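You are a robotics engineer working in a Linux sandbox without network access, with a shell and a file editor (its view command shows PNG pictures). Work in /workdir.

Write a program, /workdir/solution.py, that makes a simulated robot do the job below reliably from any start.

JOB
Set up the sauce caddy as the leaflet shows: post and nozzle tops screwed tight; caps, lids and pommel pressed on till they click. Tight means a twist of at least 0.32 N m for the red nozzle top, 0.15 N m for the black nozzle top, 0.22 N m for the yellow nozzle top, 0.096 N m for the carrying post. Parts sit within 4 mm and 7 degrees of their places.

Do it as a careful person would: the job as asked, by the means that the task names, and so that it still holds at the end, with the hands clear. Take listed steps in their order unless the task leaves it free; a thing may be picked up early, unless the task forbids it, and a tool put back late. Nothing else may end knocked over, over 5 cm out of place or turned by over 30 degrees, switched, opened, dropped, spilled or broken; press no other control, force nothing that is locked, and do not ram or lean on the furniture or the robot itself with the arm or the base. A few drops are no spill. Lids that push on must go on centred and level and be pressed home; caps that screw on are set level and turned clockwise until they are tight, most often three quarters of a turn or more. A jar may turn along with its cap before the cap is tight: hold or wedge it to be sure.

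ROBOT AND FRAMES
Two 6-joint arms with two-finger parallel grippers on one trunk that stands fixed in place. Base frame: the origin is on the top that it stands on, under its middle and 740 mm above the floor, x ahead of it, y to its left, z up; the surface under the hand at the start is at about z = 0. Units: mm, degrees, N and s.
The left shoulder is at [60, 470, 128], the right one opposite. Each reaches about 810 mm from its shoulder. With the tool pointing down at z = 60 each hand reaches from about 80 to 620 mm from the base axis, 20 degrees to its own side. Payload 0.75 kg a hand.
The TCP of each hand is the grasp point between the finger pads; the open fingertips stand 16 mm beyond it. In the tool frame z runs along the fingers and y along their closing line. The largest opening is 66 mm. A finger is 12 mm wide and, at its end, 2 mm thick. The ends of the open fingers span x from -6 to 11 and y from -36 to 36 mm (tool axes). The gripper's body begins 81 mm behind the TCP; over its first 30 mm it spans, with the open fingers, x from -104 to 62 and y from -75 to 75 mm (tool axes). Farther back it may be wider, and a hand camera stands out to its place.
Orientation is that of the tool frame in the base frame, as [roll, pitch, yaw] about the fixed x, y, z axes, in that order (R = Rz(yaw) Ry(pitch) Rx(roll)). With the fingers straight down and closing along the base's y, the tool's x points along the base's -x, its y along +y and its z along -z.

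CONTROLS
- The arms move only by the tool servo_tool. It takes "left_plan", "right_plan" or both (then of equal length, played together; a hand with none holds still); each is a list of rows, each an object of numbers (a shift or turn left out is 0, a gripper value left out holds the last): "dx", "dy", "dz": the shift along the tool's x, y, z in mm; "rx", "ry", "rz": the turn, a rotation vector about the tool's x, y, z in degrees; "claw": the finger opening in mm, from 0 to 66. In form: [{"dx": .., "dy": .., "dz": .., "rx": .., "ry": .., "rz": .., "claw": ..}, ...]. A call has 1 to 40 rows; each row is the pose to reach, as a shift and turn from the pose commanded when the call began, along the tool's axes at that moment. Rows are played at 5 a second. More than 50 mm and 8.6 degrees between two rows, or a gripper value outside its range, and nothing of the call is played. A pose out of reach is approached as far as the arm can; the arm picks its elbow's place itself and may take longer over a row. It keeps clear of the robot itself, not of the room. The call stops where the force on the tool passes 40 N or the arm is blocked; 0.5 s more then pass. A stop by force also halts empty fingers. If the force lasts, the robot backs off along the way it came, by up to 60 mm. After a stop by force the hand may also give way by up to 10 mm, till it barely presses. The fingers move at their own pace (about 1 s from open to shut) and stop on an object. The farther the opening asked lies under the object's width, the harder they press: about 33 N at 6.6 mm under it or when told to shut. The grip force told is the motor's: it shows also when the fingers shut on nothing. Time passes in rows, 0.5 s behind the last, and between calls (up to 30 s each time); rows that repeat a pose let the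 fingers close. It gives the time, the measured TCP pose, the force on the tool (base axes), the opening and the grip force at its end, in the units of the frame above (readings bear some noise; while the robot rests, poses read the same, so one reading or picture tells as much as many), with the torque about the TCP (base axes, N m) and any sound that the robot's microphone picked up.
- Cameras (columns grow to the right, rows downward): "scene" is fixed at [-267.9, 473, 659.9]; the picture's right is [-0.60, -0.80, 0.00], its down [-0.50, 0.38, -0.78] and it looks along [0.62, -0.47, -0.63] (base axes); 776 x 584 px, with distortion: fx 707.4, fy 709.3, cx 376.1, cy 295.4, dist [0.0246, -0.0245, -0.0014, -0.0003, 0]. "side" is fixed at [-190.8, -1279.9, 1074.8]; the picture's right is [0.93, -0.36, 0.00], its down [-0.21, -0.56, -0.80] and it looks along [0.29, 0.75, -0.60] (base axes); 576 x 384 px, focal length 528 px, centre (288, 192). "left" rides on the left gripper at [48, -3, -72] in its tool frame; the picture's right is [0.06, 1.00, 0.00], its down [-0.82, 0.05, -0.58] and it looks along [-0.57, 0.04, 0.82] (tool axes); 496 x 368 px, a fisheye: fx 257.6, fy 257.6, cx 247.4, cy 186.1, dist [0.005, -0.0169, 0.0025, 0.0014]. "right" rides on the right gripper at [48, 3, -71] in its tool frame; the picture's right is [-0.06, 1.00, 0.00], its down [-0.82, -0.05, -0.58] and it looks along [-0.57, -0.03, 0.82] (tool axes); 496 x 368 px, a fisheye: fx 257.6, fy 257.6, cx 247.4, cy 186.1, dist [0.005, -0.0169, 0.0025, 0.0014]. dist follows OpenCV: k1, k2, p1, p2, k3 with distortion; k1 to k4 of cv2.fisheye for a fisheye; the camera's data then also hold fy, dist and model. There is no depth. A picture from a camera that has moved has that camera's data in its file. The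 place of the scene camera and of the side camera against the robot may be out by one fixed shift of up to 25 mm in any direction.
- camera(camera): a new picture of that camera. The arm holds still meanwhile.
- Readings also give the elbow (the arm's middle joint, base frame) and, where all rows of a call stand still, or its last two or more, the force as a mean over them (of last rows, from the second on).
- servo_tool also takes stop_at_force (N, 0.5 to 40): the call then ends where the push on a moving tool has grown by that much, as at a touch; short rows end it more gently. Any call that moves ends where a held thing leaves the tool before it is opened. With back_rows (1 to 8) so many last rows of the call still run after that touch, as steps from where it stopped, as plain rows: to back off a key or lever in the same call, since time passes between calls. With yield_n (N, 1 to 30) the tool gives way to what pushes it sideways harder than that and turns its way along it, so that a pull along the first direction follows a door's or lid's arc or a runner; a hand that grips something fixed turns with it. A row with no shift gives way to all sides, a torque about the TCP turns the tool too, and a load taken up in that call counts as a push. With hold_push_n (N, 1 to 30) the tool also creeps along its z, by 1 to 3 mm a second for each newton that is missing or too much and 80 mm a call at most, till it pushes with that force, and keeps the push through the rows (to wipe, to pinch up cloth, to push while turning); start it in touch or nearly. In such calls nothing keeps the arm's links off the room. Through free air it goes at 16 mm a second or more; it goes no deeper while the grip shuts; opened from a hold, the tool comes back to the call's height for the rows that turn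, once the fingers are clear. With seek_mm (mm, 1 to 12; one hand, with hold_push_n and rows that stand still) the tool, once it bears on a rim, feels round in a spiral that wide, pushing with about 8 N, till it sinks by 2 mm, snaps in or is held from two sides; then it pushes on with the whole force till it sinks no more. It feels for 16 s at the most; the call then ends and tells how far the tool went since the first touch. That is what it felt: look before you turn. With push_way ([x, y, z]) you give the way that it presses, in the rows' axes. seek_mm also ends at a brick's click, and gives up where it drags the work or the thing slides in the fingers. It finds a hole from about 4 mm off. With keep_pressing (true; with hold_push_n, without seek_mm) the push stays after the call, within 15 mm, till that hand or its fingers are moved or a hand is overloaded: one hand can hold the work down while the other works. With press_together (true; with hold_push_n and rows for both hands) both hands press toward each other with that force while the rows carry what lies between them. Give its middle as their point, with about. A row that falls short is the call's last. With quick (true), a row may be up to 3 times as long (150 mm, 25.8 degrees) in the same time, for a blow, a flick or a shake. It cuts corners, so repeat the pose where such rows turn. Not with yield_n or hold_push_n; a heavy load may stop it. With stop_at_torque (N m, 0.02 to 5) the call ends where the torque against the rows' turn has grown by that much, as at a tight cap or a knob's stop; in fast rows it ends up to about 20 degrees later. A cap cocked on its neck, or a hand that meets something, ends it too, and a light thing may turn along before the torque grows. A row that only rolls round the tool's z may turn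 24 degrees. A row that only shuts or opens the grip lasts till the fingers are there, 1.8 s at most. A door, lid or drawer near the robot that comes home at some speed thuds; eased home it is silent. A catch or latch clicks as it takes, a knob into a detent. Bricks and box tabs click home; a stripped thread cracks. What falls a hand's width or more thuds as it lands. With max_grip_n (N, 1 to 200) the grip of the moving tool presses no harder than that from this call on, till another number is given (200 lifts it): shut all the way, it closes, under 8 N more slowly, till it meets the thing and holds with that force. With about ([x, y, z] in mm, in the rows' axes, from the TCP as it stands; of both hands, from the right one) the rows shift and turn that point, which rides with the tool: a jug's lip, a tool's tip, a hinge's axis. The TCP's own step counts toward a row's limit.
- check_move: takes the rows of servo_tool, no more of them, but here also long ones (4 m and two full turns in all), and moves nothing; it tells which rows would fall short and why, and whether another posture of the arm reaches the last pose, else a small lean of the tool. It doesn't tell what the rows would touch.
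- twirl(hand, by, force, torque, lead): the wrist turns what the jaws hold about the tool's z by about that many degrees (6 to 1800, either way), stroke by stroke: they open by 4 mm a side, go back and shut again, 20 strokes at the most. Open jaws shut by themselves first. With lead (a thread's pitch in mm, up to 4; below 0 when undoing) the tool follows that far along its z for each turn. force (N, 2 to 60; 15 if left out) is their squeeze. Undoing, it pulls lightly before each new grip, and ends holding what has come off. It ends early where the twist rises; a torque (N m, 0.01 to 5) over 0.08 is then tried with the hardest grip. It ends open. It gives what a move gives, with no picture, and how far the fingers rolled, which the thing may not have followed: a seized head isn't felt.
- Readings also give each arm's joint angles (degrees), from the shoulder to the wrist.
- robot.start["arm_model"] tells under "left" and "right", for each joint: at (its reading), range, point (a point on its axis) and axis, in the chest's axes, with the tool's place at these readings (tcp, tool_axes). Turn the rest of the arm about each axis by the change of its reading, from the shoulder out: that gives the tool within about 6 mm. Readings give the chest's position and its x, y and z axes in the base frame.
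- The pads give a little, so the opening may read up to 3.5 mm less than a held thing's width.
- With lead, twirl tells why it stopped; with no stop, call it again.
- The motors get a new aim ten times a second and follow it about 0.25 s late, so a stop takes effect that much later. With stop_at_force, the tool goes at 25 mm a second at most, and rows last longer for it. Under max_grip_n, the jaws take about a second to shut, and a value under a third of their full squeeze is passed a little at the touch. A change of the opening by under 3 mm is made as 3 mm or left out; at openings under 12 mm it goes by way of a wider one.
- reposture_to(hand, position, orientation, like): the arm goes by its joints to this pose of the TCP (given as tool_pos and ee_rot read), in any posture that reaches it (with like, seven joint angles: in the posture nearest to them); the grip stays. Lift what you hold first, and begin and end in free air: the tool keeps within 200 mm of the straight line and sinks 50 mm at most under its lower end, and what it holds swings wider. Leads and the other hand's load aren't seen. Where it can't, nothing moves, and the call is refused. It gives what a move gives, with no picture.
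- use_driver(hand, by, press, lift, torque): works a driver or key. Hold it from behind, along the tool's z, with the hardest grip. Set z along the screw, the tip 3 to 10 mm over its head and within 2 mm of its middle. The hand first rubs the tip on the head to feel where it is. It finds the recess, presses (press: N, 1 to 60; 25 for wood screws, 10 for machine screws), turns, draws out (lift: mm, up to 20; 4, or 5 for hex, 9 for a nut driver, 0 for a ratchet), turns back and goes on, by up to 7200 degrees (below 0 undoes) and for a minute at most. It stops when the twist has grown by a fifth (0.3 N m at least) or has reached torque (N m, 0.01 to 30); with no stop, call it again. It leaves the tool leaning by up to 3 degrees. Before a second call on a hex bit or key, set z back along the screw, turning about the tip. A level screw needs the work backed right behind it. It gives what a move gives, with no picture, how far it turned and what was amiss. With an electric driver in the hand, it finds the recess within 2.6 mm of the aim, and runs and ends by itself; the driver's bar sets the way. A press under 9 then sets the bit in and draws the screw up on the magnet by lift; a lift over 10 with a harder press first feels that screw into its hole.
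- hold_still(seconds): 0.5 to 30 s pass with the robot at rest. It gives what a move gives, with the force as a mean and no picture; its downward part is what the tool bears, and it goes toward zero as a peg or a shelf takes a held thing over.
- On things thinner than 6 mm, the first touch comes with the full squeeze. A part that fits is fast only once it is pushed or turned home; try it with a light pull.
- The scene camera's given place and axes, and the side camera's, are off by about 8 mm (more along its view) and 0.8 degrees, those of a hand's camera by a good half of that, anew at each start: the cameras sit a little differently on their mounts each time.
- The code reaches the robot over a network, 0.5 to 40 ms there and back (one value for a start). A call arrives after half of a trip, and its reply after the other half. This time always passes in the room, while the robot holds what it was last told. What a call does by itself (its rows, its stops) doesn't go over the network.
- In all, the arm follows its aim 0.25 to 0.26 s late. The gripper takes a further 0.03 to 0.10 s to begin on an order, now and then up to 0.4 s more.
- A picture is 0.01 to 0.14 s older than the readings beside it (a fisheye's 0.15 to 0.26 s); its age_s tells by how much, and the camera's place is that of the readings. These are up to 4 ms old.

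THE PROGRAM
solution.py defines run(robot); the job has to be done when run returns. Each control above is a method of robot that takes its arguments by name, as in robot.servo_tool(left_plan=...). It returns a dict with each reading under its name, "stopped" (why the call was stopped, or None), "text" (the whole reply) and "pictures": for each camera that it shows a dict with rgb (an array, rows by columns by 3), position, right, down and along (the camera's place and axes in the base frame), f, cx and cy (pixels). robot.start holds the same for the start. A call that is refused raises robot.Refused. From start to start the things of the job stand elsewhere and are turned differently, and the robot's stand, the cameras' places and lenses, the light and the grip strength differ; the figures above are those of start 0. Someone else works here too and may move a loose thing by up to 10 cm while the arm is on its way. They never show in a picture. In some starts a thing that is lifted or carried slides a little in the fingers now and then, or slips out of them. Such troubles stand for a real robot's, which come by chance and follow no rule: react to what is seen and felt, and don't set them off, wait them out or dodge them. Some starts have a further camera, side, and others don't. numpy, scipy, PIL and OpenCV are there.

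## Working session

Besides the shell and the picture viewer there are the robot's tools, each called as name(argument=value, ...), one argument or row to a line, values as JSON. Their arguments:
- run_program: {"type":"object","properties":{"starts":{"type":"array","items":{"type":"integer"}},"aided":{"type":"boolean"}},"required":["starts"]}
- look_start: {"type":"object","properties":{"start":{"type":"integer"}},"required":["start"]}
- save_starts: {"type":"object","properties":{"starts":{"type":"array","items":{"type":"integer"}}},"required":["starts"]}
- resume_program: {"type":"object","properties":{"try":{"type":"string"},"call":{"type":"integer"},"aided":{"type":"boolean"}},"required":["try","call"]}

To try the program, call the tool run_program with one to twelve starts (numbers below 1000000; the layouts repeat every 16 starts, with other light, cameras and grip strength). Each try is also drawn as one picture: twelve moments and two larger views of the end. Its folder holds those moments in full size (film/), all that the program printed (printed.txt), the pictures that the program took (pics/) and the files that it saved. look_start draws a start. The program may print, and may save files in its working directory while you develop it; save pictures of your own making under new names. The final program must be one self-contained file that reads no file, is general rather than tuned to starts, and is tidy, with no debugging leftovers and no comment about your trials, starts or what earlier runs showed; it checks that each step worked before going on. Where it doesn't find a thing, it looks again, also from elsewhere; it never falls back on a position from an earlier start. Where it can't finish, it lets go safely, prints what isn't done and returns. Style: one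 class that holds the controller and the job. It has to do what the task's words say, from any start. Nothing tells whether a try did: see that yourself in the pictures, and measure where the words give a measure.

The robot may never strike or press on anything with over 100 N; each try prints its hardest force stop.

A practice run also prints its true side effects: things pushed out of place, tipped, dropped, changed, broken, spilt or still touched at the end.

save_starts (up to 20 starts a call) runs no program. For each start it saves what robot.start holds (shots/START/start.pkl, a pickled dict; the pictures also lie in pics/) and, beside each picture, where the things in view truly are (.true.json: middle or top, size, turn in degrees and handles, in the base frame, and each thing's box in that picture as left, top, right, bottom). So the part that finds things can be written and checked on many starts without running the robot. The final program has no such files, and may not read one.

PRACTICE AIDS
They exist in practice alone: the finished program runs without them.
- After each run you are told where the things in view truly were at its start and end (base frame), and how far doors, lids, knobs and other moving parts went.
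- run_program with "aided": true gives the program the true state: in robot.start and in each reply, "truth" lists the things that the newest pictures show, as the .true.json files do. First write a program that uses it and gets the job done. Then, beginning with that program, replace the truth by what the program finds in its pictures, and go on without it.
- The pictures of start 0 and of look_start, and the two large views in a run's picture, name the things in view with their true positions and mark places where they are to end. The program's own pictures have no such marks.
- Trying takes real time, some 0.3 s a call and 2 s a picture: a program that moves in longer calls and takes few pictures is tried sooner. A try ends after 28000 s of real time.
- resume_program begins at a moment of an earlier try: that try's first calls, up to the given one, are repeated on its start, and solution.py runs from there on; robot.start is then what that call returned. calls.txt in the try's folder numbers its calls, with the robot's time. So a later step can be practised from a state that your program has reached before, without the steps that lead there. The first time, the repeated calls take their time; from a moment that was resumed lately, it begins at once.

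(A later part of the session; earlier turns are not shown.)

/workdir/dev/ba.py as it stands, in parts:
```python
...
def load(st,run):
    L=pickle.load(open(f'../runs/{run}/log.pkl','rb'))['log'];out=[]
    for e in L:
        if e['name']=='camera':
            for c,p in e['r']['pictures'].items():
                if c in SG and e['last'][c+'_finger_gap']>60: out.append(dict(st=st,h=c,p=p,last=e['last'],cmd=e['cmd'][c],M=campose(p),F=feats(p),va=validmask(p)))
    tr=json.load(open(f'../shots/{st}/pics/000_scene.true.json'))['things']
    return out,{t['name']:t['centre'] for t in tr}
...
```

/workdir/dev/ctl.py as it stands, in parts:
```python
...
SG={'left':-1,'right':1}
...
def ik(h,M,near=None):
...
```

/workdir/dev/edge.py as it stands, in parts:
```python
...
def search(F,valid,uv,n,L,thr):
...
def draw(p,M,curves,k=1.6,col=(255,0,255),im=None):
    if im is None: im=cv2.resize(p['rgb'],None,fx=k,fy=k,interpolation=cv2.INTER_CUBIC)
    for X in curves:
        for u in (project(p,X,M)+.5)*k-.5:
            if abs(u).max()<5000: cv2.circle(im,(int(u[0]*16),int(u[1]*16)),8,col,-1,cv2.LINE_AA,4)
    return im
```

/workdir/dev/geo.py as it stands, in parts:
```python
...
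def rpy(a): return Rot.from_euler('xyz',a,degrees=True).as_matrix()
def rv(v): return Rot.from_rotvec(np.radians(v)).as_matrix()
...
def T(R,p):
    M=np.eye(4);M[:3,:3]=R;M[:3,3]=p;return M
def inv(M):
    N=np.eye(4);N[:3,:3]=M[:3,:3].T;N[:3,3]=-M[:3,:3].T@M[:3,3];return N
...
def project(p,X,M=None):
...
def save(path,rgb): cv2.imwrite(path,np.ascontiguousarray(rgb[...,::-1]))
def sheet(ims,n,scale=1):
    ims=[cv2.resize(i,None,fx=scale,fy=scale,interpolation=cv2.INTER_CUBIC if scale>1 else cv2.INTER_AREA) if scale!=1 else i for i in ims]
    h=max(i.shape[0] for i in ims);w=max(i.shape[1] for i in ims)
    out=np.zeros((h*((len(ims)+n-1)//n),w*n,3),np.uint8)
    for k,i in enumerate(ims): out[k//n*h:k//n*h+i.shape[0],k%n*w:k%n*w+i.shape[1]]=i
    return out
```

```bash
cd /workdir; cat dev/ba.py; echo -----; cat dev/t3.py; echo -----; cat dev/t7.py; echo ----; cat solution.py; ls runs/004_start4 runs/004_start4/pics | head -70; ls shots/4 shots/4/pics
```

```text
from edge import *
import scipy.sparse as sp
def load(st,run):
    L=pickle.load(open(f'../runs/{run}/log.pkl','rb'))['log'];out=[]
    for e in L:
        if e['name']=='camera':
            for c,p in e['r']['pictures'].items():
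                if c in SG and e['last'][c+'_finger_gap']>60: out.append(dict(st=st,h=c,p=p,last=e['last'],cmd=e['cmd'][c],M=campose(p),F=feats(p),va=validmask(p)))
    tr=json.load(open(f'../shots/{st}/pics/000_scene.true.json'))['things']
    return out,{t['name']:t['centre'] for t in tr}
names='px0 px1 py0 py1 pz tx0 tx1 ty0 ty1 tz potr0 potr1 nozr nozh'.split()
P0=np.array([203,371,-205,95,13,192,465,-432,335,12,24,24.7,20,14.])
def world(P,tr):
    W=[('plate',box(*P[0:4],9,P[4]),1),('tray',box(*P[5:9],0,P[9]),1)]
    for c in('green','blue','orange'): W.append((c,lathe([(P[10],0),(P[11],44)],*tr[c+' relish pot'][:2],9),0))
    for c in('red','yellow','black'): W.append((c,lathe([(P[12],0),(P[12],P[13])],*tr[c+' nozzle top'][:2],9),0))
    return W
def obs(v,P,L):
    O=[]
    for k,(c,V,big) in enumerate(world(P,TR[v['st']])):
        h=hull(V,v['M'][:3,3],[0,0,-1] if big else None,px=4 if big else 3)
        if h is None: continue
        X,uv,n=normals(v['p'],v['M'],V,h)
        off,g=search(v['F'][c],v['va'],uv,n,L,8 if big else 15)
        g&=(X-v['M'][:3,3])@v['M'][:3,2]>0
        if g.sum()>4: O.append((k,tuple(a[g] for a in h),uv[g]+n[g]*off[g,None],n[g]))
    return O
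def res(v,M,W,O): return np.concatenate([((project(v['p'],pts(W[k][1],h),M)-u)*n).sum(1) for k,h,u,n in O])
if __name__=='__main__':
    V=[];TR={}
    for st in(4,10):
        a,TR[st]=load(st,f'004_start{st}');V+=a
    P=P0.copy()
    for it,L in enumerate([20,20,20,14,14,10,10,7,7,5,5,4,4,3,3,3,3]):
        H=np.diag(np.full(len(P),1e-1 if it>2 else 1e6));g=np.zeros(len(P));keep=[];allr=[]
        Ws={st:[world(P+.01*np.eye(len(P))[j],TR[st]) for j in range(len(P))] for st in TR}
        for v in V:
            O=obs(v,P,L);W=world(P,TR[v['st']]);r=res(v,v['M'],W,O)
            A=np.array([(res(v,step(v['M'],.01*e),W,O)-r)/.01 for e in np.eye(6)]).T
            B=np.array([(res(v,v['M'],w,O)-r)/.01 for w in Ws[v['st']]]).T
            w=1/(1+(r/(L/4))**2)**2/(L/4)**2;N=campose(v['p']);cur=np.r_[v['M'][:3,3]-N[:3,3],torv(v['M'][:3,:3]@N[:3,:3].T)]
            pri=np.diag(1/np.array([6,6,6,2,2,2.])**2)*3
            AA=np.linalg.inv(A.T@(A*w[:,None])+pri);AB=A.T@(B*w[:,None]);Ar=A.T@(w*r)+pri@cur
            H+=B.T@(B*w[:,None])-AB.T@AA@AB;g+=B.T@(w*r)-AB.T@AA@Ar;keep.append((AA,AB,Ar));allr.append(r);v['cov']=AA;v['n']=len(r);v['med']=np.median(abs(r))
        dP=-np.linalg.solve(H,g);P+=dP
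        for v,(AA,AB,Ar) in zip(V,keep): v['M']=step(v['M'],-AA@(Ar+AB@dP))
    print(np.median(abs(np.concatenate(allr))),dict(zip(names,P.round(1).tolist())))
    for v in V[:40]:
        N=campose(v['p']);E=v['M']@inv(N);tcp=np.array(v['last'][v['h']+'_tool_pos'])
        print(v['st'],v['h'][0],(v['M'][:3,3]-N[:3,3]).round(1),torv(E[:3,:3]).round(1),(E[:3,:3]@tcp+E[:3,3]-tcp).round(1),v['n'],round(v['med'],2))
    pickle.dump((P,[{k:x for k,x in v.items() if k not in('F','va')} for v in V]),open('ba.pkl','wb'))
    save('../tmp/a.png',sheet([draw(v['p'],v['M'],[pts(X,hull(X,v['M'][:3,3],[0,0,-1] if b else None,px=5)) for c,X,b in world(P,TR[v['st']]) if hull(X,v['M'][:3,3],[0,0,-1] if b else None) is not None],1.3) for v in (V[5],V[31],V[50],V[70])],2))
-----
from edge import *
from scipy.optimize import least_squares
np.set_printoptions(suppress=True,linewidth=170)
P,V=pickle.load(open('ba.pkl','rb'))
def frames(h,q):
    s=SG[h];o=[];R=Rz(s*q[0]);p=np.array([60,-470*s,128.]);o.append((p,s*R[:,2]));o.append((p,R[:,1]))
    R=R@Ry(q[1]);p=p+R@[59.55,0,300];o.append((p,R[:,1]));R=R@Ry(q[2]);o.append((p,s*R[:,2]));p=p+R@[0,0,300]
    R=R@Rz(s*q[3]);o.append((p,R[:,1]));R=R@Ry(q[4]);o.append((p,s*R[:,2]));R=R@Rz(s*q[5]);return o,T(R,p+R@[0,0,200])
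def grav(h,q):
    o,M=frames(h,q);ms=[(1,.8,(o[1][0]+o[2][0])/2+(o[2][0]-o[1][0])*.2),(2,.8,(o[2][0]+o[4][0])/2),(4,.9,M[:3,3]-110*M[:3,2]-8*M[:3,0])]
    t=np.zeros(6)
    for j in range(6):
        for k,m,c in ms:
            if k>=j or k==4: t[j]+=np.cross(c-o[j][0],[0,0,-9.81*m])@o[j][1]/1000
    return t
for st in(4,10):
  for h in SG:
    S=[v for v in V if v['st']==st and v['h']==h][1:]
    for i,v in enumerate(S):
        v['q']=joints(v['last'],h);v['g']=grav(h,v['q']);v['N']=T(rpy(v['last'][h+'_ee_rot']),v['last'][h+'_tool_pos']);v['q']=ik(h,v['N']);v['W']=np.linalg.cholesky(np.linalg.inv(v['cov']*.3+np.diag([.2,.2,.2,.05,.05,.05])**2)).T
        v['dir']=np.sign(v['q']-S[i-1]['q']) if i else np.zeros(6)
    X=inv(S[0]['N'])@campose(S[0]['p'])
    for name,sg in dict(off=[2]*6+[0]*18,grav=[2]*6+[1]*6+[0]*12,gs=[2]*6+[1]*6+[1]*6+[0]*6,dir=[2]*6+[1]*6+[0]*6+[1]*6).items():
        sg=np.array([4,4,4,.6,.6,.6]+sg+[1,1,1],float)
        def err(x):
            x=x*sg;o=[]
            for v in S:
                M=fk(h,v['q']+x[6:12]+x[12:18]*v['g']+x[18:24]*np.tanh(v['g']/.05)+x[24:30]*v['dir'])@T(rv(x[3:6]),x[:3])@X
                o.append(np.r_[M[:3,3]+x[30:]-v['M'][:3,3],torv(M[:3,:3]@v['M'][:3,:3].T)])
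            return np.array(o)
        r=least_squares(lambda x:np.r_[np.concatenate([v['W']@e for v,e in zip(S,err(x))]),x],np.zeros(len(sg)),loss='soft_l1',f_scale=2)
        x=r.x*sg;print(st,h,name,round(r.cost),'rms',np.sqrt((err(r.x)**2).mean(0)).round(2),'cam',x[:6].round(1),'off',x[6:12].round(1),'g',x[12:18].round(2),x[18:30][sg[18:30]>0].round(2),x[30:].round(1))
-----
from edge import *
from scipy.optimize import least_squares
P,V=pickle.load(open('ba.pkl','rb'))
def tool(v): return T(rpy(v['last'][v['h']+'_ee_rot']),v['last'][v['h']+'_tool_pos'])
out=[];ims=[]
for st in(4,10):
  for h in SG:
    S=[v for v in V if v['st']==st and v['h']==h][1:]
    X=inv(tool(S[0]))@campose(S[0]['p']);sg=np.array([6,6,6,.4,.4,.4]+[2]*6+[5,5,5.])
    def pred(v,x):
        M=fk(h,ik(h,tool(v))+x[6:12])@T(rv(x[3:6]),[0,0,0])@T(np.eye(3),-X[:3,3])@X
        M=fk(h,ik(h,tool(v))+x[6:12])@T(rv(x[3:6])@X[:3,:3],X[:3,3]+x[:3]);M[:3,3]+=x[12:];return M
    def err(x): return np.r_[np.concatenate([np.r_[(pred(v,x*sg)-v['M'])[:3,3]/.4,torv(pred(v,x*sg)[:3,:3]@v['M'][:3,:3].T)/.08] for v in S]),x]
    x=least_squares(err,np.zeros(15),loss='soft_l1').x*sg;Xc=T(rv(x[3:6])@X[:3,:3],X[:3,3]+x[:3]);print(st,h,Xc[:3,3].round(1),x[3:6].round(2))
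    p=dict(S[0]['p']);p['rgb']=np.percentile([v['p']['rgb'] for v in S],85,axis=0).astype(np.uint8);out.append((p,Xc))
    k=3;im=cv2.resize((255*(p['rgb']/255)**.6).astype(np.uint8),None,fx=k,fy=k,interpolation=cv2.INTER_CUBIC)
    im=draw(p,Xc,[np.linspace([-6,s*33,z],[6,s*33,z],7) for s in(1,-1) for z in(16,0,-20)]+[np.linspace([x,s*33,16],[x,s*33,-50],23) for s in(1,-1) for x in(-6,6)],k,im=im)
    ims.append(im[330:780,330:1130])
pickle.dump(out,open('fing.pkl','wb'))
save('../tmp/a.png',sheet(ims,2))
N=pickle.load(open('side.pkl','rb'))
# gripper seen by the other hand
v=N[10];G=tool(dict(last=v['last'],h='left'));s=3.5
Z,Y=np.meshgrid(np.arange(30,-140,-1/s),np.arange(-95,95,1/s),indexing='ij')
uv=project(v['p'],np.stack([0*Y,Y,Z],-1)@G[:3,:3].T+G[:3,3],v['M']).astype(np.float32)
im=cv2.remap(v['p']['rgb'],uv[...,0],uv[...,1],cv2.INTER_CUBIC);im=(255*(im/255)**.6).astype(np.uint8)
for z in range(-130,30,10):
    for y in range(-90,95,10): cv2.circle(im,(int((y+95)*s),int((30-z)*s)),2 if y==0 or z==0 else 1,(255,0,255),-1)
a=cv2.imread('../shots/10/pics/000_scene.png')[0:250,130:430,::-1];a=cv2.resize((255*(a/255)**.6).astype(np.uint8),None,fx=2.4,fy=2.4,interpolation=cv2.INTER_CUBIC)
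save('../tmp/b.png',sheet([im,a],2))
----
import sys; sys.path.insert(0,'/workdir/dev')
from ctl import *
def run(robot):
    c=Ctl(robot); sys.stdout=open('out.txt','w')
    c.go2({'left':T(ori(0),[260,400,260])})
    h='right'; R=ori(90)
    p=np.array([60.,0,230]); R=ori(60); p=np.array([295.,-63,200]); u=np.array([-.866,.5,0]); z=np.array([0,0,-1.])
    c.go(h,R,p,hold=2)
    for d,n,rows in [(u*.3,16,1),(u*-1,14,1),(u*3,10,1),(z*.4,16,1),(z*1,14,1),(z*3,10,1),(z*3,8,4),(z*10,6,1),(z*-10,6,5)]:
        for i in range(n):
            p=p+d; c.go(h,R,p,step=np.linalg.norm(d)/rows*1.001)
    c.dump()
runs/004_start4:
calls.txt
film
film.png
log.pkl
pics
printed.txt
solution.py

runs/004_start4/pics:
000_left.json
000_left.png
000_right.json
000_right.png
000_scene.json
000_scene.png
000_side.json
000_side.png
002_scene.json
002_scene.png
003_left.json
003_left.png
004_right.json
004_right.png
006_left.json
006_left.png
010_left.json
010_left.png
013_left.json
013_left.png
015_left.json
015_left.png
018_left.json
018_left.png
022_left.json
022_left.png
024_left.json
024_left.png
028_left.json
028_left.png
030_left.json
030_left.png
034_left.json
034_left.png
038_left.json
038_left.png
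041_left.json
041_left.png
045_left.json
045_left.png
049_left.json
049_left.png
051_left.json
051_left.png
054_left.json
054_left.png
056_left.json
056_left.png
059_left.json
059_left.png
065_right.json
065_right.png
068_right.json
068_right.png
072_right.json
072_right.png
074_right.json
074_right.png
077_right.json
077_right.png
shots/4:
pics
start.pkl

shots/4/pics:
000_left.json
000_left.png
000_left.true.json
000_right.json
000_right.png
000_right.true.json
000_scene.json
000_scene.png
000_scene.true.json
000_side.json
000_side.png
000_side.true.json
```

View /workdir/start0/pics/000_scene.png

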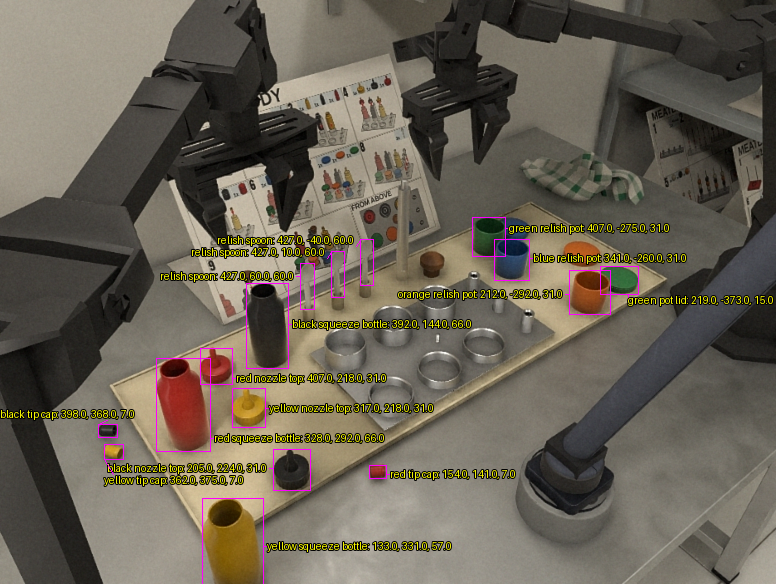

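```bash
cd /workdir/dev; python3 - <<'E'
from geo import *
import glob
ims=[cv2.imread(f)[...,::-1] for f in sorted(glob.glob('../runs/004_start4/pics/*_left.png'))[1:13:2]]
save('../tmp/a.png',sheet(ims,3))
for st in range(16):
    tr=json.load(open(f'../shots/{st}/pics/000_scene.true.json'))['things']
    al={}
    for f in glob.glob(f'../shots/{st}/pics/*.true.json'):
        for t in json.load(open(f))['things']:
            al.setdefault(t['name'],[]).append(t)
    sp=sorted({tuple(t['centre']) for t in al.get('relish spoon',[])})
    print(st,'spoons',sp[:1], ' '.join(f"{k.split()[0][:2]}{k.split()[1][0]}{k.split()[2][0] if len(k.split())>2 else ''}:{v[0]['centre'][0]:.0f},{v[0]['centre'][1]:.0f},{v[0]['centre'][2]:.0f}" for k,v in sorted(al.items(),key=lambda kv:kv[0].split()[1]+kv[0]) if 'spoon' not in k))
print(json.load(open(f'../shots/0/pics/000_scene.true.json'))['things'][:3])
E
```

```text
0 spoons [(427.0, -40.0, 60.0)] blnt:205,224,31 rent:407,218,31 yent:317,218,31 grpl:219,-373,15 blrp:341,-260,31 grrp:407,-275,31 orrp:212,-292,31 blsb:392,144,66 resb:328,292,66 yesb:133,331,57 bltc:398,368,7 retc:154,141,7 yetc:362,375,7
1 spoons [(427.0, -40.0, 60.0)] blnt:109,347,22 rent:319,408,22 yent:317,218,31 grpl:227,-375,15 blrp:317,-275,31 grrp:407,-275,31 orrp:219,-283,31 blsb:397,240,66 resb:482,394,57 yesb:227,295,66 bltc:423,114,16 retc:296,174,16 yetc:353,126,16
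2 spoons [(427.0, -40.0, 60.0)] blnt:17,196,22 rent:471,391,22 yent:391,146,31 grpl:269,-470,6 blrp:307,-279,31 grrp:407,-275,31 orrp:206,-275,31 blsb:407,295,66 resb:317,295,66 yesb:227,295,66 bltc:337,237,16 retc:135,124,7 yetc:355,365,7
3 spoons [(427.0, -40.0, 60.0)] blnt:132,224,22 rent:407,218,31 yent:349,384,22 grpl:212,-388,15 blrp:304,-305,31 grrp:438,-296,31 orrp:230,-250,31 blsb:411,390,57 resb:338,280,66 yesb:171,373,57 bltc:419,109,16 retc:199,141,16 yetc:400,-21,16
4 spoons [(427.0, -40.0, 60.0)] blnt:207,239,31 rent:381,209,31 yent:317,218,31 grpl:227,-375,15 blrp:298,-287,31 grrp:385,-294,31 orrp:209,-277,31 blsb:407,295,66 resb:456,384,57 yesb:223,368,57 bltc:419,130,16 retc:193,155,16 yetc:438,176,16
5 spoons [(477.0, -90.0, 60.0)] blnt:277,168,31 rent:422,148,31 yent:367,168,31 grpl:277,-425,15 blrp:367,-325,31 grrp:457,-325,31 orrp:277,-325,31 blsb:437,213,66 resb:466,82,66 yesb:148,287,57 bltc:373,327,7 retc:207,126,7 yetc:489,145,16
6 spoons [(477.0, -40.0, 60.0)] blnt:265,373,22 rent:455,285,31 yent:390,235,31 grpl:198,-424,6 blrp:367,-275,31 grrp:449,-280,31 orrp:277,-275,31 blsb:443,389,57 resb:464,210,66 yesb:168,360,57 bltc:436,18,16 retc:247,138,16 yetc:482,113,16
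7 spoons [(377.0, 10.0, 60.0)] blnt:182,422,22 rent:330,221,31 yent:364,327,31 grpl:-36,-303,6 blrp:267,-225,31 grrp:357,-225,31 orrp:164,-204,31 blsb:425,443,57 resb:291,338,66 yesb:78,249,57 bltc:290,289,16 retc:115,153,9 yetc:404,375,16
8 spoons [(477.0, -90.0, 60.0)] blnt:112,280,22 rent:418,341,22 yent:383,137,31 grpl:277,-425,15 blrp:367,-325,31 grrp:457,-325,31 orrp:268,-349,31 blsb:458,261,66 resb:510,346,57 yesb:285,197,66 bltc:482,65,16 retc:182,30,7 yetc:370,259,16
9 spoons [(427.0, 10.0, 60.0)] blnt:224,286,31 rent:401,205,31 yent:329,221,31 grpl:225,-313,15 blrp:323,-244,31 grrp:407,-225,31 orrp:227,-225,31 blsb:434,445,57 resb:408,342,66 yesb:89,269,57 bltc:323,411,7 retc:146,223,7 yetc:453,178,16
10 spoons [(427.0, -40.0, 60.0)] blnt:227,218,31 rent:345,288,31 yent:317,218,31 grpl:227,-392,15 blrp:317,-275,31 grrp:393,-280,31 orrp:227,-275,31 blsb:431,245,66 resb:476,393,57 yesb:141,250,57 bltc:315,373,7 retc:143,49,7 yetc:391,172,16
11 spoons [(427.0, 60.0, 60.0)] blnt:256,393,31 rent:407,318,31 yent:317,318,31 grpl:45,-314,6 blrp:317,-175,31 grrp:412,-148,31 orrp:227,-175,31 blsb:471,478,57 resb:368,385,66 yesb:100,318,57 bltc:433,379,16 retc:206,271,16 yetc:333,249,16
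12 spoons [(477.0, 10.0, 60.0)] blnt:167,357,22 rent:371,324,31 yent:390,264,31 grpl:122,-330,6 blrp:367,-225,31 grrp:457,-225,31 orrp:277,-225,31 blsb:436,441,57 resb:520,445,57 yesb:165,248,57 bltc:410,190,16 retc:203,192,7 yetc:365,424,7
13 spoons [(441.0, -54.0, 60.0)] blnt:256,231,31 rent:393,223,31 yent:331,204,31 grpl:241,-389,15 blrp:363,-283,31 grrp:451,-307,31 orrp:241,-289,31 blsb:375,409,57 resb:422,294,66 yesb:100,335,57 bltc:479,363,7 retc:273,124,16 yetc:415,81,16
14 spoons [(427.0, 10.0, 60.0)] blnt:60,296,22 rent:428,338,31 yent:317,268,31 grpl:257,-453,6 blrp:351,-234,31 grrp:437,-223,31 orrp:215,-291,31 blsb:453,428,57 resb:414,217,66 yesb:232,272,66 bltc:326,443,7 retc:193,216,16 yetc:341,179,16
15 spoons [(377.0, 10.0, 60.0)] blnt:93,335,22 rent:364,358,31 yent:272,242,31 grpl:177,-325,15 blrp:285,-203,31 grrp:357,-225,31 orrp:162,-226,31 blsb:264,439,57 resb:388,270,66 yesb:182,295,66 bltc:335,143,16 retc:172,220,16 yetc:369,156,16
[{'name': 'red squeeze bottle', 'centre': [328.0, 292.0, 66.0], 'size': [48.0, 48.0, 114.0], 'yaw': -123.0, 'tilt': 0, 'foot_top_z': [9.0, 123.0], 'box': [156, 358, 210, 451]}, {'name': 'black squeeze bottle', 'centre': [392.0, 144.0, 66.0], 'size': [48.0, 48.0, 114.0], 'yaw': 97.0, 'tilt': 0, 'foot_top_z': [9.0, 123.0], 'box': [246, 283, 288, 368]}, {'name': 'yellow squeeze bottle', 'centre': [133.0, 331.0, 57.0], 'size': [48.0, 48.0, 114.0], 'yaw': -159.0, 'tilt': 0, 'foot_top_z': [0.0, 114.0], 'box': [202, 498, 263, 598]}]
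```

View /workdir/tmp/a.png

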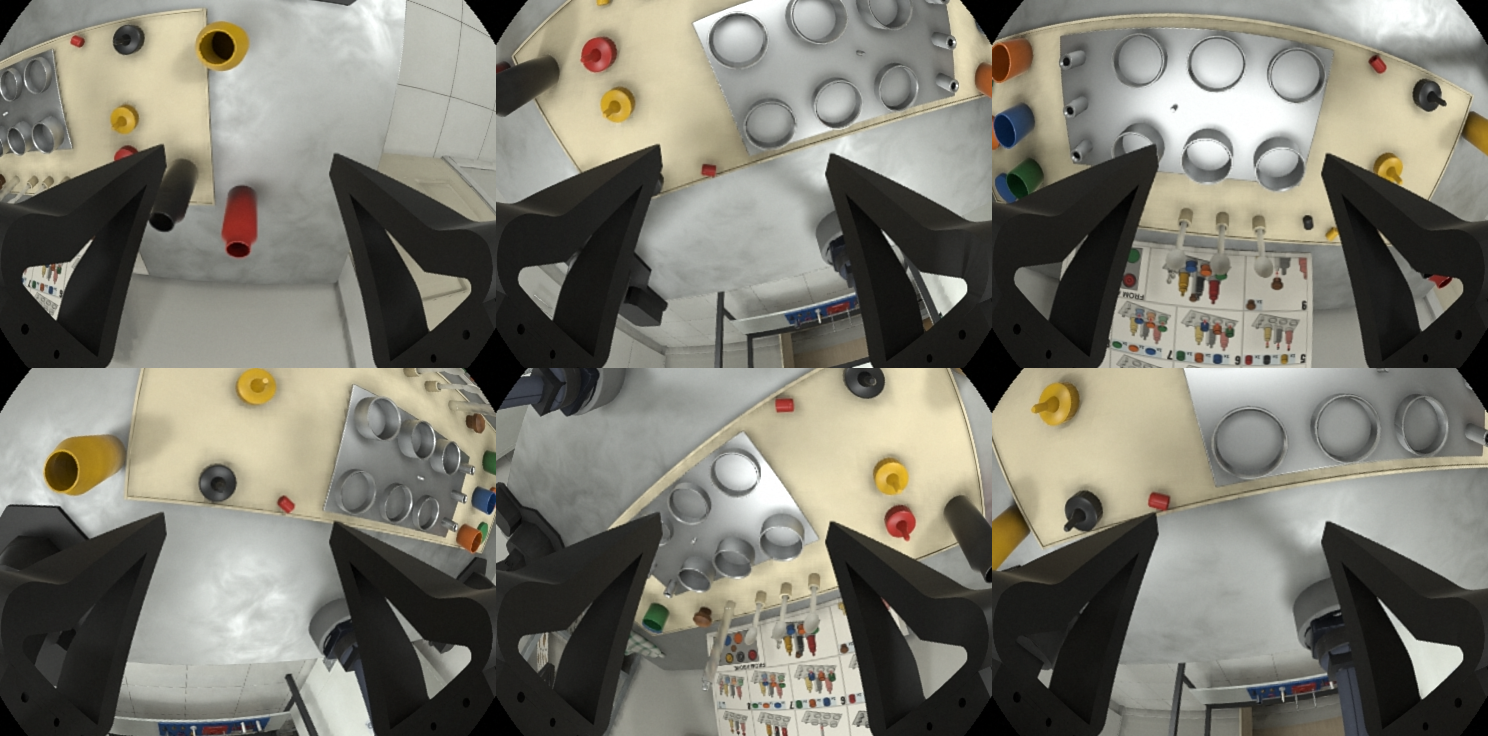

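```bash
cd /workdir/dev; rm -f ../tmp/a.png; python3 - <<'E'
from edge import *
L=pickle.load(open('../runs/004_start4/log.pkl','rb'))['log']
ims=[]
for e in L:
    if e['name']=='camera':
        for c,p in e['r']['pictures'].items():
            if c in SG and e['last'][c+'_finger_gap']<60:
                print(c,e['last'][c+'_finger_gap'],{k:v for k,v in p.items() if k!='rgb'} if not ims else '')
                ims.append((255*(p['rgb']/255)**.55).astype(np.uint8)[100:,:])
F=pickle.load(open('fing.pkl','rb'))
ims=[(255*(F[0][0]['rgb']/255)**.55).astype(np.uint8)[100:]]+ims[:3]
save('../tmp/a.png',sheet(ims,2,1.6))
E
```

```text
left 40.0 {'position': array([213.3, 399. , 330.4]), 'right': array([-0.0575,  0.9982, -0.012 ]), 'down': array([0.8152, 0.0539, 0.5766]), 'along': array([ 0.5763,  0.0234, -0.8169]), 'f': 257.6, 'cx': 247.4, 'cy': 186.1, 'fy': 257.6, 'dist': array([ 0.005 , -0.0169,  0.0025,  0.0014]), 'model': 'fisheye', 'age_s': 0.227}
right 40.0 
left 19.8 
right 19.8 
left 0.0 
right 0.0 
```

View /workdir/tmp/a.png

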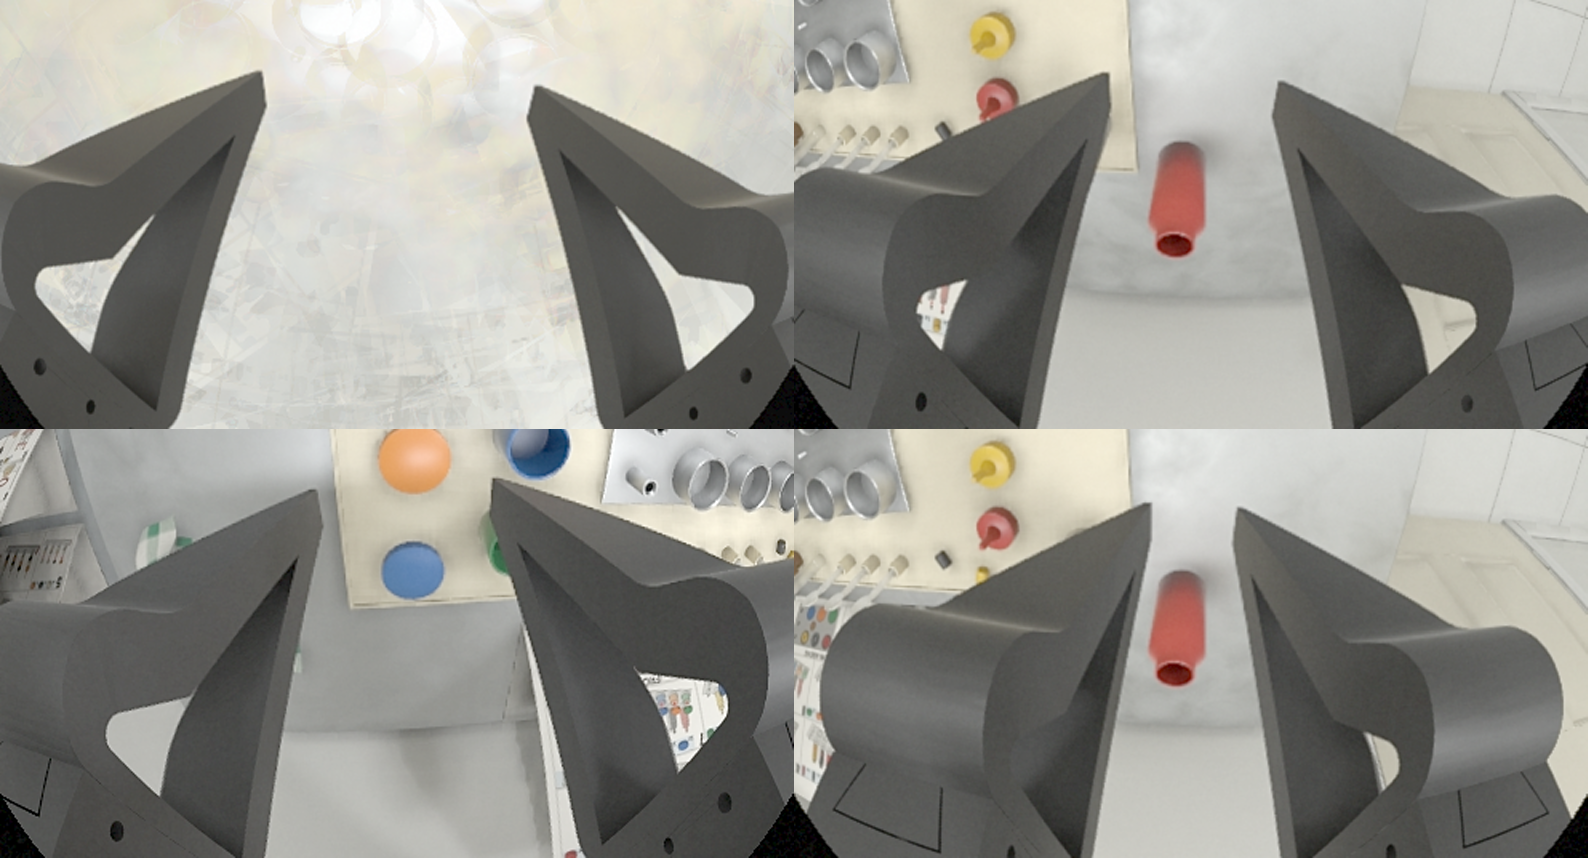

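```bash
cd /workdir/dev; rm -f ../tmp/a.png; cat > t8.py <<'E'
from edge import *
from scipy.optimize import least_squares
np.set_printoptions(suppress=True,linewidth=170)
F=pickle.load(open('fing.pkl','rb'));S=[]
for i,(st,h) in enumerate([(4,'left'),(4,'right'),(10,'left'),(10,'right')]):
    L=pickle.load(open(f'../runs/004_start{st}/log.pkl','rb'))['log'];n=0
    for e in L:
        if e['name']=='camera' and h in e['r']['pictures']:
            g=e['last'][h+'_finger_gap']
            if g>60:
                n+=1
                if n not in(2,6,9): continue
            p=e['r']['pictures'][h];S.append(dict(i=i,p=p,g=g,F=cv2.GaussianBlur(p['rgb'].astype(np.float32).mean(2),(0,0),.5),va=np.ones(p['rgb'].shape[:2],np.uint8)))
# corner points: outer-back, outer tip, inner tip +x, inner tip -x, inner-back
P0=np.array([[14,14,-20],[5,2,17],[5,0,17],[-5,0,17],[-18,0,-50.]])
def curves(P,g):
    out=[]
    for s in(1,-1):
        Q=(P+[0,g/2,0])*[1,s,1]
        for a,b,n,lo,hi in[(0,1,16,.0,.93),(2,3,6,.25,.75),(3,4,24,.04,1)]:
            t=np.linspace(lo,hi,n)[:,None];out.append((Q[a]*(1-t)+Q[b]*t,np.tile((Q[b]-Q[a])*s,(n,1))))
    return np.vstack([o[0] for o in out]),np.vstack([o[1] for o in out])
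def mount(i,x): 
    M=F[i][1];d=x[15+6*i:21+6*i];return T(rv(d[3:])@M[:3,:3],M[:3,3]+d[:3])
x=np.zeros(39);sg=np.r_[np.tile([5,3,5],5),np.tile([.4,.4,.8,.1,.1,.3],4)]
sg[[2,14]]=.01
for L in(12,12,8,6,4,3,3):
    O=[]
    for v in S:
        if v['g']<5: continue
        M=mount(v['i'],x*sg);X,t=curves(P0+(x*sg)[:15].reshape(5,3),v['g']);uv=project(v['p'],X,M);d=project(v['p'],X+t*.001,M)-uv;d/=np.linalg.norm(d,axis=1)[:,None]
        n=np.c_[d[:,1],-d[:,0]]*SGN if 'SGN' in dir() else np.c_[-d[:,1],d[:,0]]
        off,g=search(v['F'],v['va'],uv,n,L,25);O.append((v,g,uv+n*off[:,None],n))
    def res(x): return [((project(v['p'],curves(P0+(x*sg)[:15].reshape(5,3),v['g'])[0],mount(v['i'],x*sg))-u)*n).sum(1)[g] for v,g,u,n in O]
    x=least_squares(lambda x:np.r_[np.concatenate(res(x))/1.,x],x,loss='soft_l1').x
    print(L,sum(len(r) for r in res(x)),np.median(abs(np.concatenate(res(x)))))
P=P0+(x*sg)[:15].reshape(5,3);print(P.round(2));print((x*sg)[15:].reshape(4,6).round(2))
for (v,g,u,n),r in zip(O,res(x)): print(v['i'],v['g'],g.sum(),r.mean().round(2),np.median(abs(r)).round(2),end=' | ')
save('../tmp/a.png',sheet([draw(v['p'],mount(v['i'],x*sg),[curves(P,v['g'])[0]],1.5)[150:] for v in (S[0],S[4],S[5],S[-3])],2))
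E
python3 t8.py
```

```text
12 200 1.9518089302010107
12 272 3.527154641483529
8 276 2.807531563426584
6 259 1.9891671633157886
4 235 1.3735486754958952
3 163 0.8760352353196263
3 150 0.8729369776616698
[[ 14.4   29.05 -20.  ]
 [ 11.87   2.14  17.78]
 [  7.48  -5.75  13.51]
 [  9.3   -8.03  20.17]
 [-18.55   0.55 -50.  ]]
[[ 1.87  1.7  -0.62 -0.1  -0.01  0.02]
 [-0.1  -0.16 -0.08 -0.01  0.01  0.26]
 [-0.03  0.48 -0.45 -0.02 -0.01 -0.07]
 [-0.57 -0.07  6.61  0.06  0.01 -0.18]]
0 65.9 2 -0.27 1.12 | 0 65.9 6 0.07 1.11 | 0 65.9 22 -0.55 0.94 | 0 40.0 3 0.04 1.1 | 0 19.8 11 -0.73 0.62 | 1 65.9 5 -0.26 0.47 | 1 65.9 10 0.33 0.82 | 1 65.9 18 -0.0 1.16 | 1 40.0 8 -0.09 1.18 | 1 19.8 5 -0.01 0.39 | 2 65.9 5 0.8 1.2 | 2 65.9 2 0.6 0.96 | 2 65.9 4 -0.4 0.8 | 2 40.0 3 0.28 1.43 | 2 20.0 8 0.02 0.79 | 3 65.9 10 -0.09 0.45 | 3 65.9 8 0.56 1.4 | 3 65.9 14 0.17 0.41 | 3 40.0 6 0.74 0.53 | 3 20.0 0 nan nan | /workdir/dev/t8.py:38: RuntimeWarning: Mean of empty slice.
  for (v,g,u,n),r in zip(O,res(x)): print(v['i'],v['g'],g.sum(),r.mean().round(2),np.median(abs(r)).round(2),end=' | ')
numpy/_core/_methods.py:144: RuntimeWarning: invalid value encountered in scalar divide
  ret = ret.dtype.type(ret / rcount)
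numpy/_core/fromnumeric.py:3860: RuntimeWarning: Mean of empty slice.
  return _methods._mean(a, axis=axis, dtype=dtype,
```

```bash
cd /workdir/dev; rm -f ../tmp/a.png; sed -i "s/n=np.c_\[d\[:,1\],-d\[:,0\]\]\*SGN if 'SGN' in dir() else np.c_\[-d\[:,1\],d\[:,0\]\]/n=np.c_[d[:,1],-d[:,0]]/" t8.py; python3 t8.py 2>&1 | cut -c1-900
```

```text
12 1649 0.14459213555911532
12 1763 0.14485324077187217
8 1748 0.12877386430799403
6 1734 0.12684932464833032
4 1726 0.12029818176925731
3 1723 0.12045594993941913
3 1722 0.11859697182813257
[[ 15.29  17.61 -20.  ]
 [  7.92   1.43  16.8 ]
 [  5.03   0.03  15.79]
 [ -1.58  -0.05  15.59]
 [-25.58   6.67 -50.  ]]
[[-0.14 -0.48  0.32 -0.11  0.    0.11]
 [-0.04  0.07 -0.03  0.05 -0.02  0.56]
 [-0.19 -0.42  0.05 -0.16  0.    0.2 ]
 [ 0.56 -0.03 -0.43  0.08  0.01  0.18]]
0 65.9 67 -0.0 0.11 | 0 65.9 92 -0.01 0.08 | 0 65.9 90 -0.01 0.09 | 0 40.0 92 0.16 0.16 | 0 19.8 92 -0.08 0.2 | 1 65.9 83 0.02 0.07 | 1 65.9 87 0.0 0.1 | 1 65.9 87 0.01 0.1 | 1 40.0 86 0.11 0.15 | 1 19.8 92 -0.08 0.16 | 2 65.9 83 0.01 0.09 | 2 65.9 92 -0.04 0.08 | 2 65.9 83 0.05 0.15 | 2 40.0 92 0.02 0.1 | 2 20.0 92 0.03 0.13 | 3 65.9 85 -0.13 0.16 | 3 65.9 88 0.04 0.11 | 3 65.9 78 0.1 0.14 | 3 40.0 78 0.03 0.12 | 3 20.0 83 0.0 0.14 | 
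```

```bash
cd /workdir/dev
python3 t3.py | grep -E ' (off|grav) rms' | cut -c1-230; cat > t9.py <<'E'
from ctl import *
import glob
np.set_printoptions(suppress=True,linewidth=170)
for f in sorted(glob.glob('../runs/00[4-8]*/log.pkl')):
    D=pickle.load(open(f,'rb'));L=[e for e in D['log'] if e['name']=='servo_tool']
    for h in SG:
        rows=[];prev=D['start']
        for e in L:
            r=e['r']
            if h+'_plan' in e['k'] and not r['stopped'] and 'out of reach' not in r['text']:
                q=ik(h,T(rpy(r[h+'_ee_rot']),r[h+'_tool_pos']));q0=ik(h,T(rpy(prev[h+'_ee_rot']),prev[h+'_tool_pos']));qc=ik(h,e['cmd'][h])
                P=e['k'][h+'_plan'];M=lambda w:T(rv([w['rx'],w['ry'],w['rz']]),[w['dx'],w['dy'],w['dz']])
                c0=e['cmd'][h]@inv(M(P[-1]));seq=[ik(h,c0)]+[ik(h,c0@M(w)) for w in P]
                if any(s is None for s in seq) or q is None: prev=r;continue
                d=np.diff(seq,axis=0);d=d[abs(d).max(1)>1e-6]
                if len(d):
                    sg=np.sign(d[-1])*(abs(d[-3:].sum(0))>2.5)*(np.sign(d[-3:]).std(0)==0)
                    u=np.radians(q[1]);re=59.55*np.cos(u)+300*np.sin(u);rw=re+300*np.sin(u+np.radians(q[2]))
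                    rows.append((qc-q,sg,rw))
            prev=r
        if len(rows)<10: continue
        ld,sg,rw=[np.array(a) for a in zip(*rows)];print(f.split('/')[2],h,len(rows))
        for j in range(6):
            m=sg[:,j]!=0
            if m.sum()<6: continue
            A=np.c_[np.ones(m.sum()),sg[m,j]]
            if j==1: A=np.c_[A,A*(rw[m,None]-400)/100]
            x=np.linalg.lstsq(A,ld[m,j],rcond=None)[0];print('   j',j+1,m.sum(),x.round(2),(A@x-ld[m,j]).std().round(2),end='')
        print()
E
python3 t9.py
```

```text
004_start10 left 28
   j 1 6 [ 0.28 -0.09] 0.48   j 2 11 [-0.4   0.64 -0.49  0.04] 0.4   j 3 14 [-0.09  0.25] 0.63   j 4 8 [0.15 0.19] 0.25   j 5 10 [-0.    0.19] 0.38   j 6 28 [0.18 0.18] 0.42
004_start10 right 25
   j 1 11 [ 0.03 -0.13] 0.28   j 2 13 [-0.    0.71 -0.16  0.31] 0.2   j 3 15 [-0.34  0.5 ] 0.4   j 4 9 [ 0.34 -0.02] 0.22   j 5 21 [0.09 0.25] 0.29   j 6 25 [-0.14  0.12] 0.31
004_start4 left 28
   j 1 6 [ 0.1 -0.2] 0.43   j 2 11 [-0.22  0.62 -0.16  0.09] 0.13   j 3 14 [-0.05  0.51] 0.25   j 4 8 [0.28 0.25] 0.25   j 5 10 [0.12 0.26] 0.26   j 6 28 [0.08 0.26] 0.32
004_start4 right 25
   j 1 11 [ 0.   -0.05] 0.26   j 2 13 [-0.1   0.69 -0.33  0.02] 0.11   j 3 15 [-0.25  0.38] 0.32   j 4 9 [0.25 0.13] 0.12   j 5 21 [0.06 0.24] 0.33   j 6 25 [-0.03  0.23] 0.22
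005_start4 left 13
   j 1 9 [ 0.03 -0.12] 0.25   j 2 11 [-0.17  0.66 -0.08  0.16] 0.16   j 3 11 [-0.12  0.35] 0.65   j 4 9 [ 0.43 -0.02] 0.29   j 5 11 [0.2  0.14] 0.46   j 6 8 [-0.4 -0.2] 0.58
005_start4 right 22
   j 1 15 [ 0.25 -0.06] 0.36   j 2 17 [-0.36  0.73 -0.37  0.14] 0.24   j 3 17 [-0.27  0.26] 0.49   j 4 19 [-0.12 -0.02] 0.43   j 5 19 [0.21 0.34] 0.44   j 6 20 [ 0.01 -0.04] 0.57
007_start10 right 90

008_start4 right 101
```

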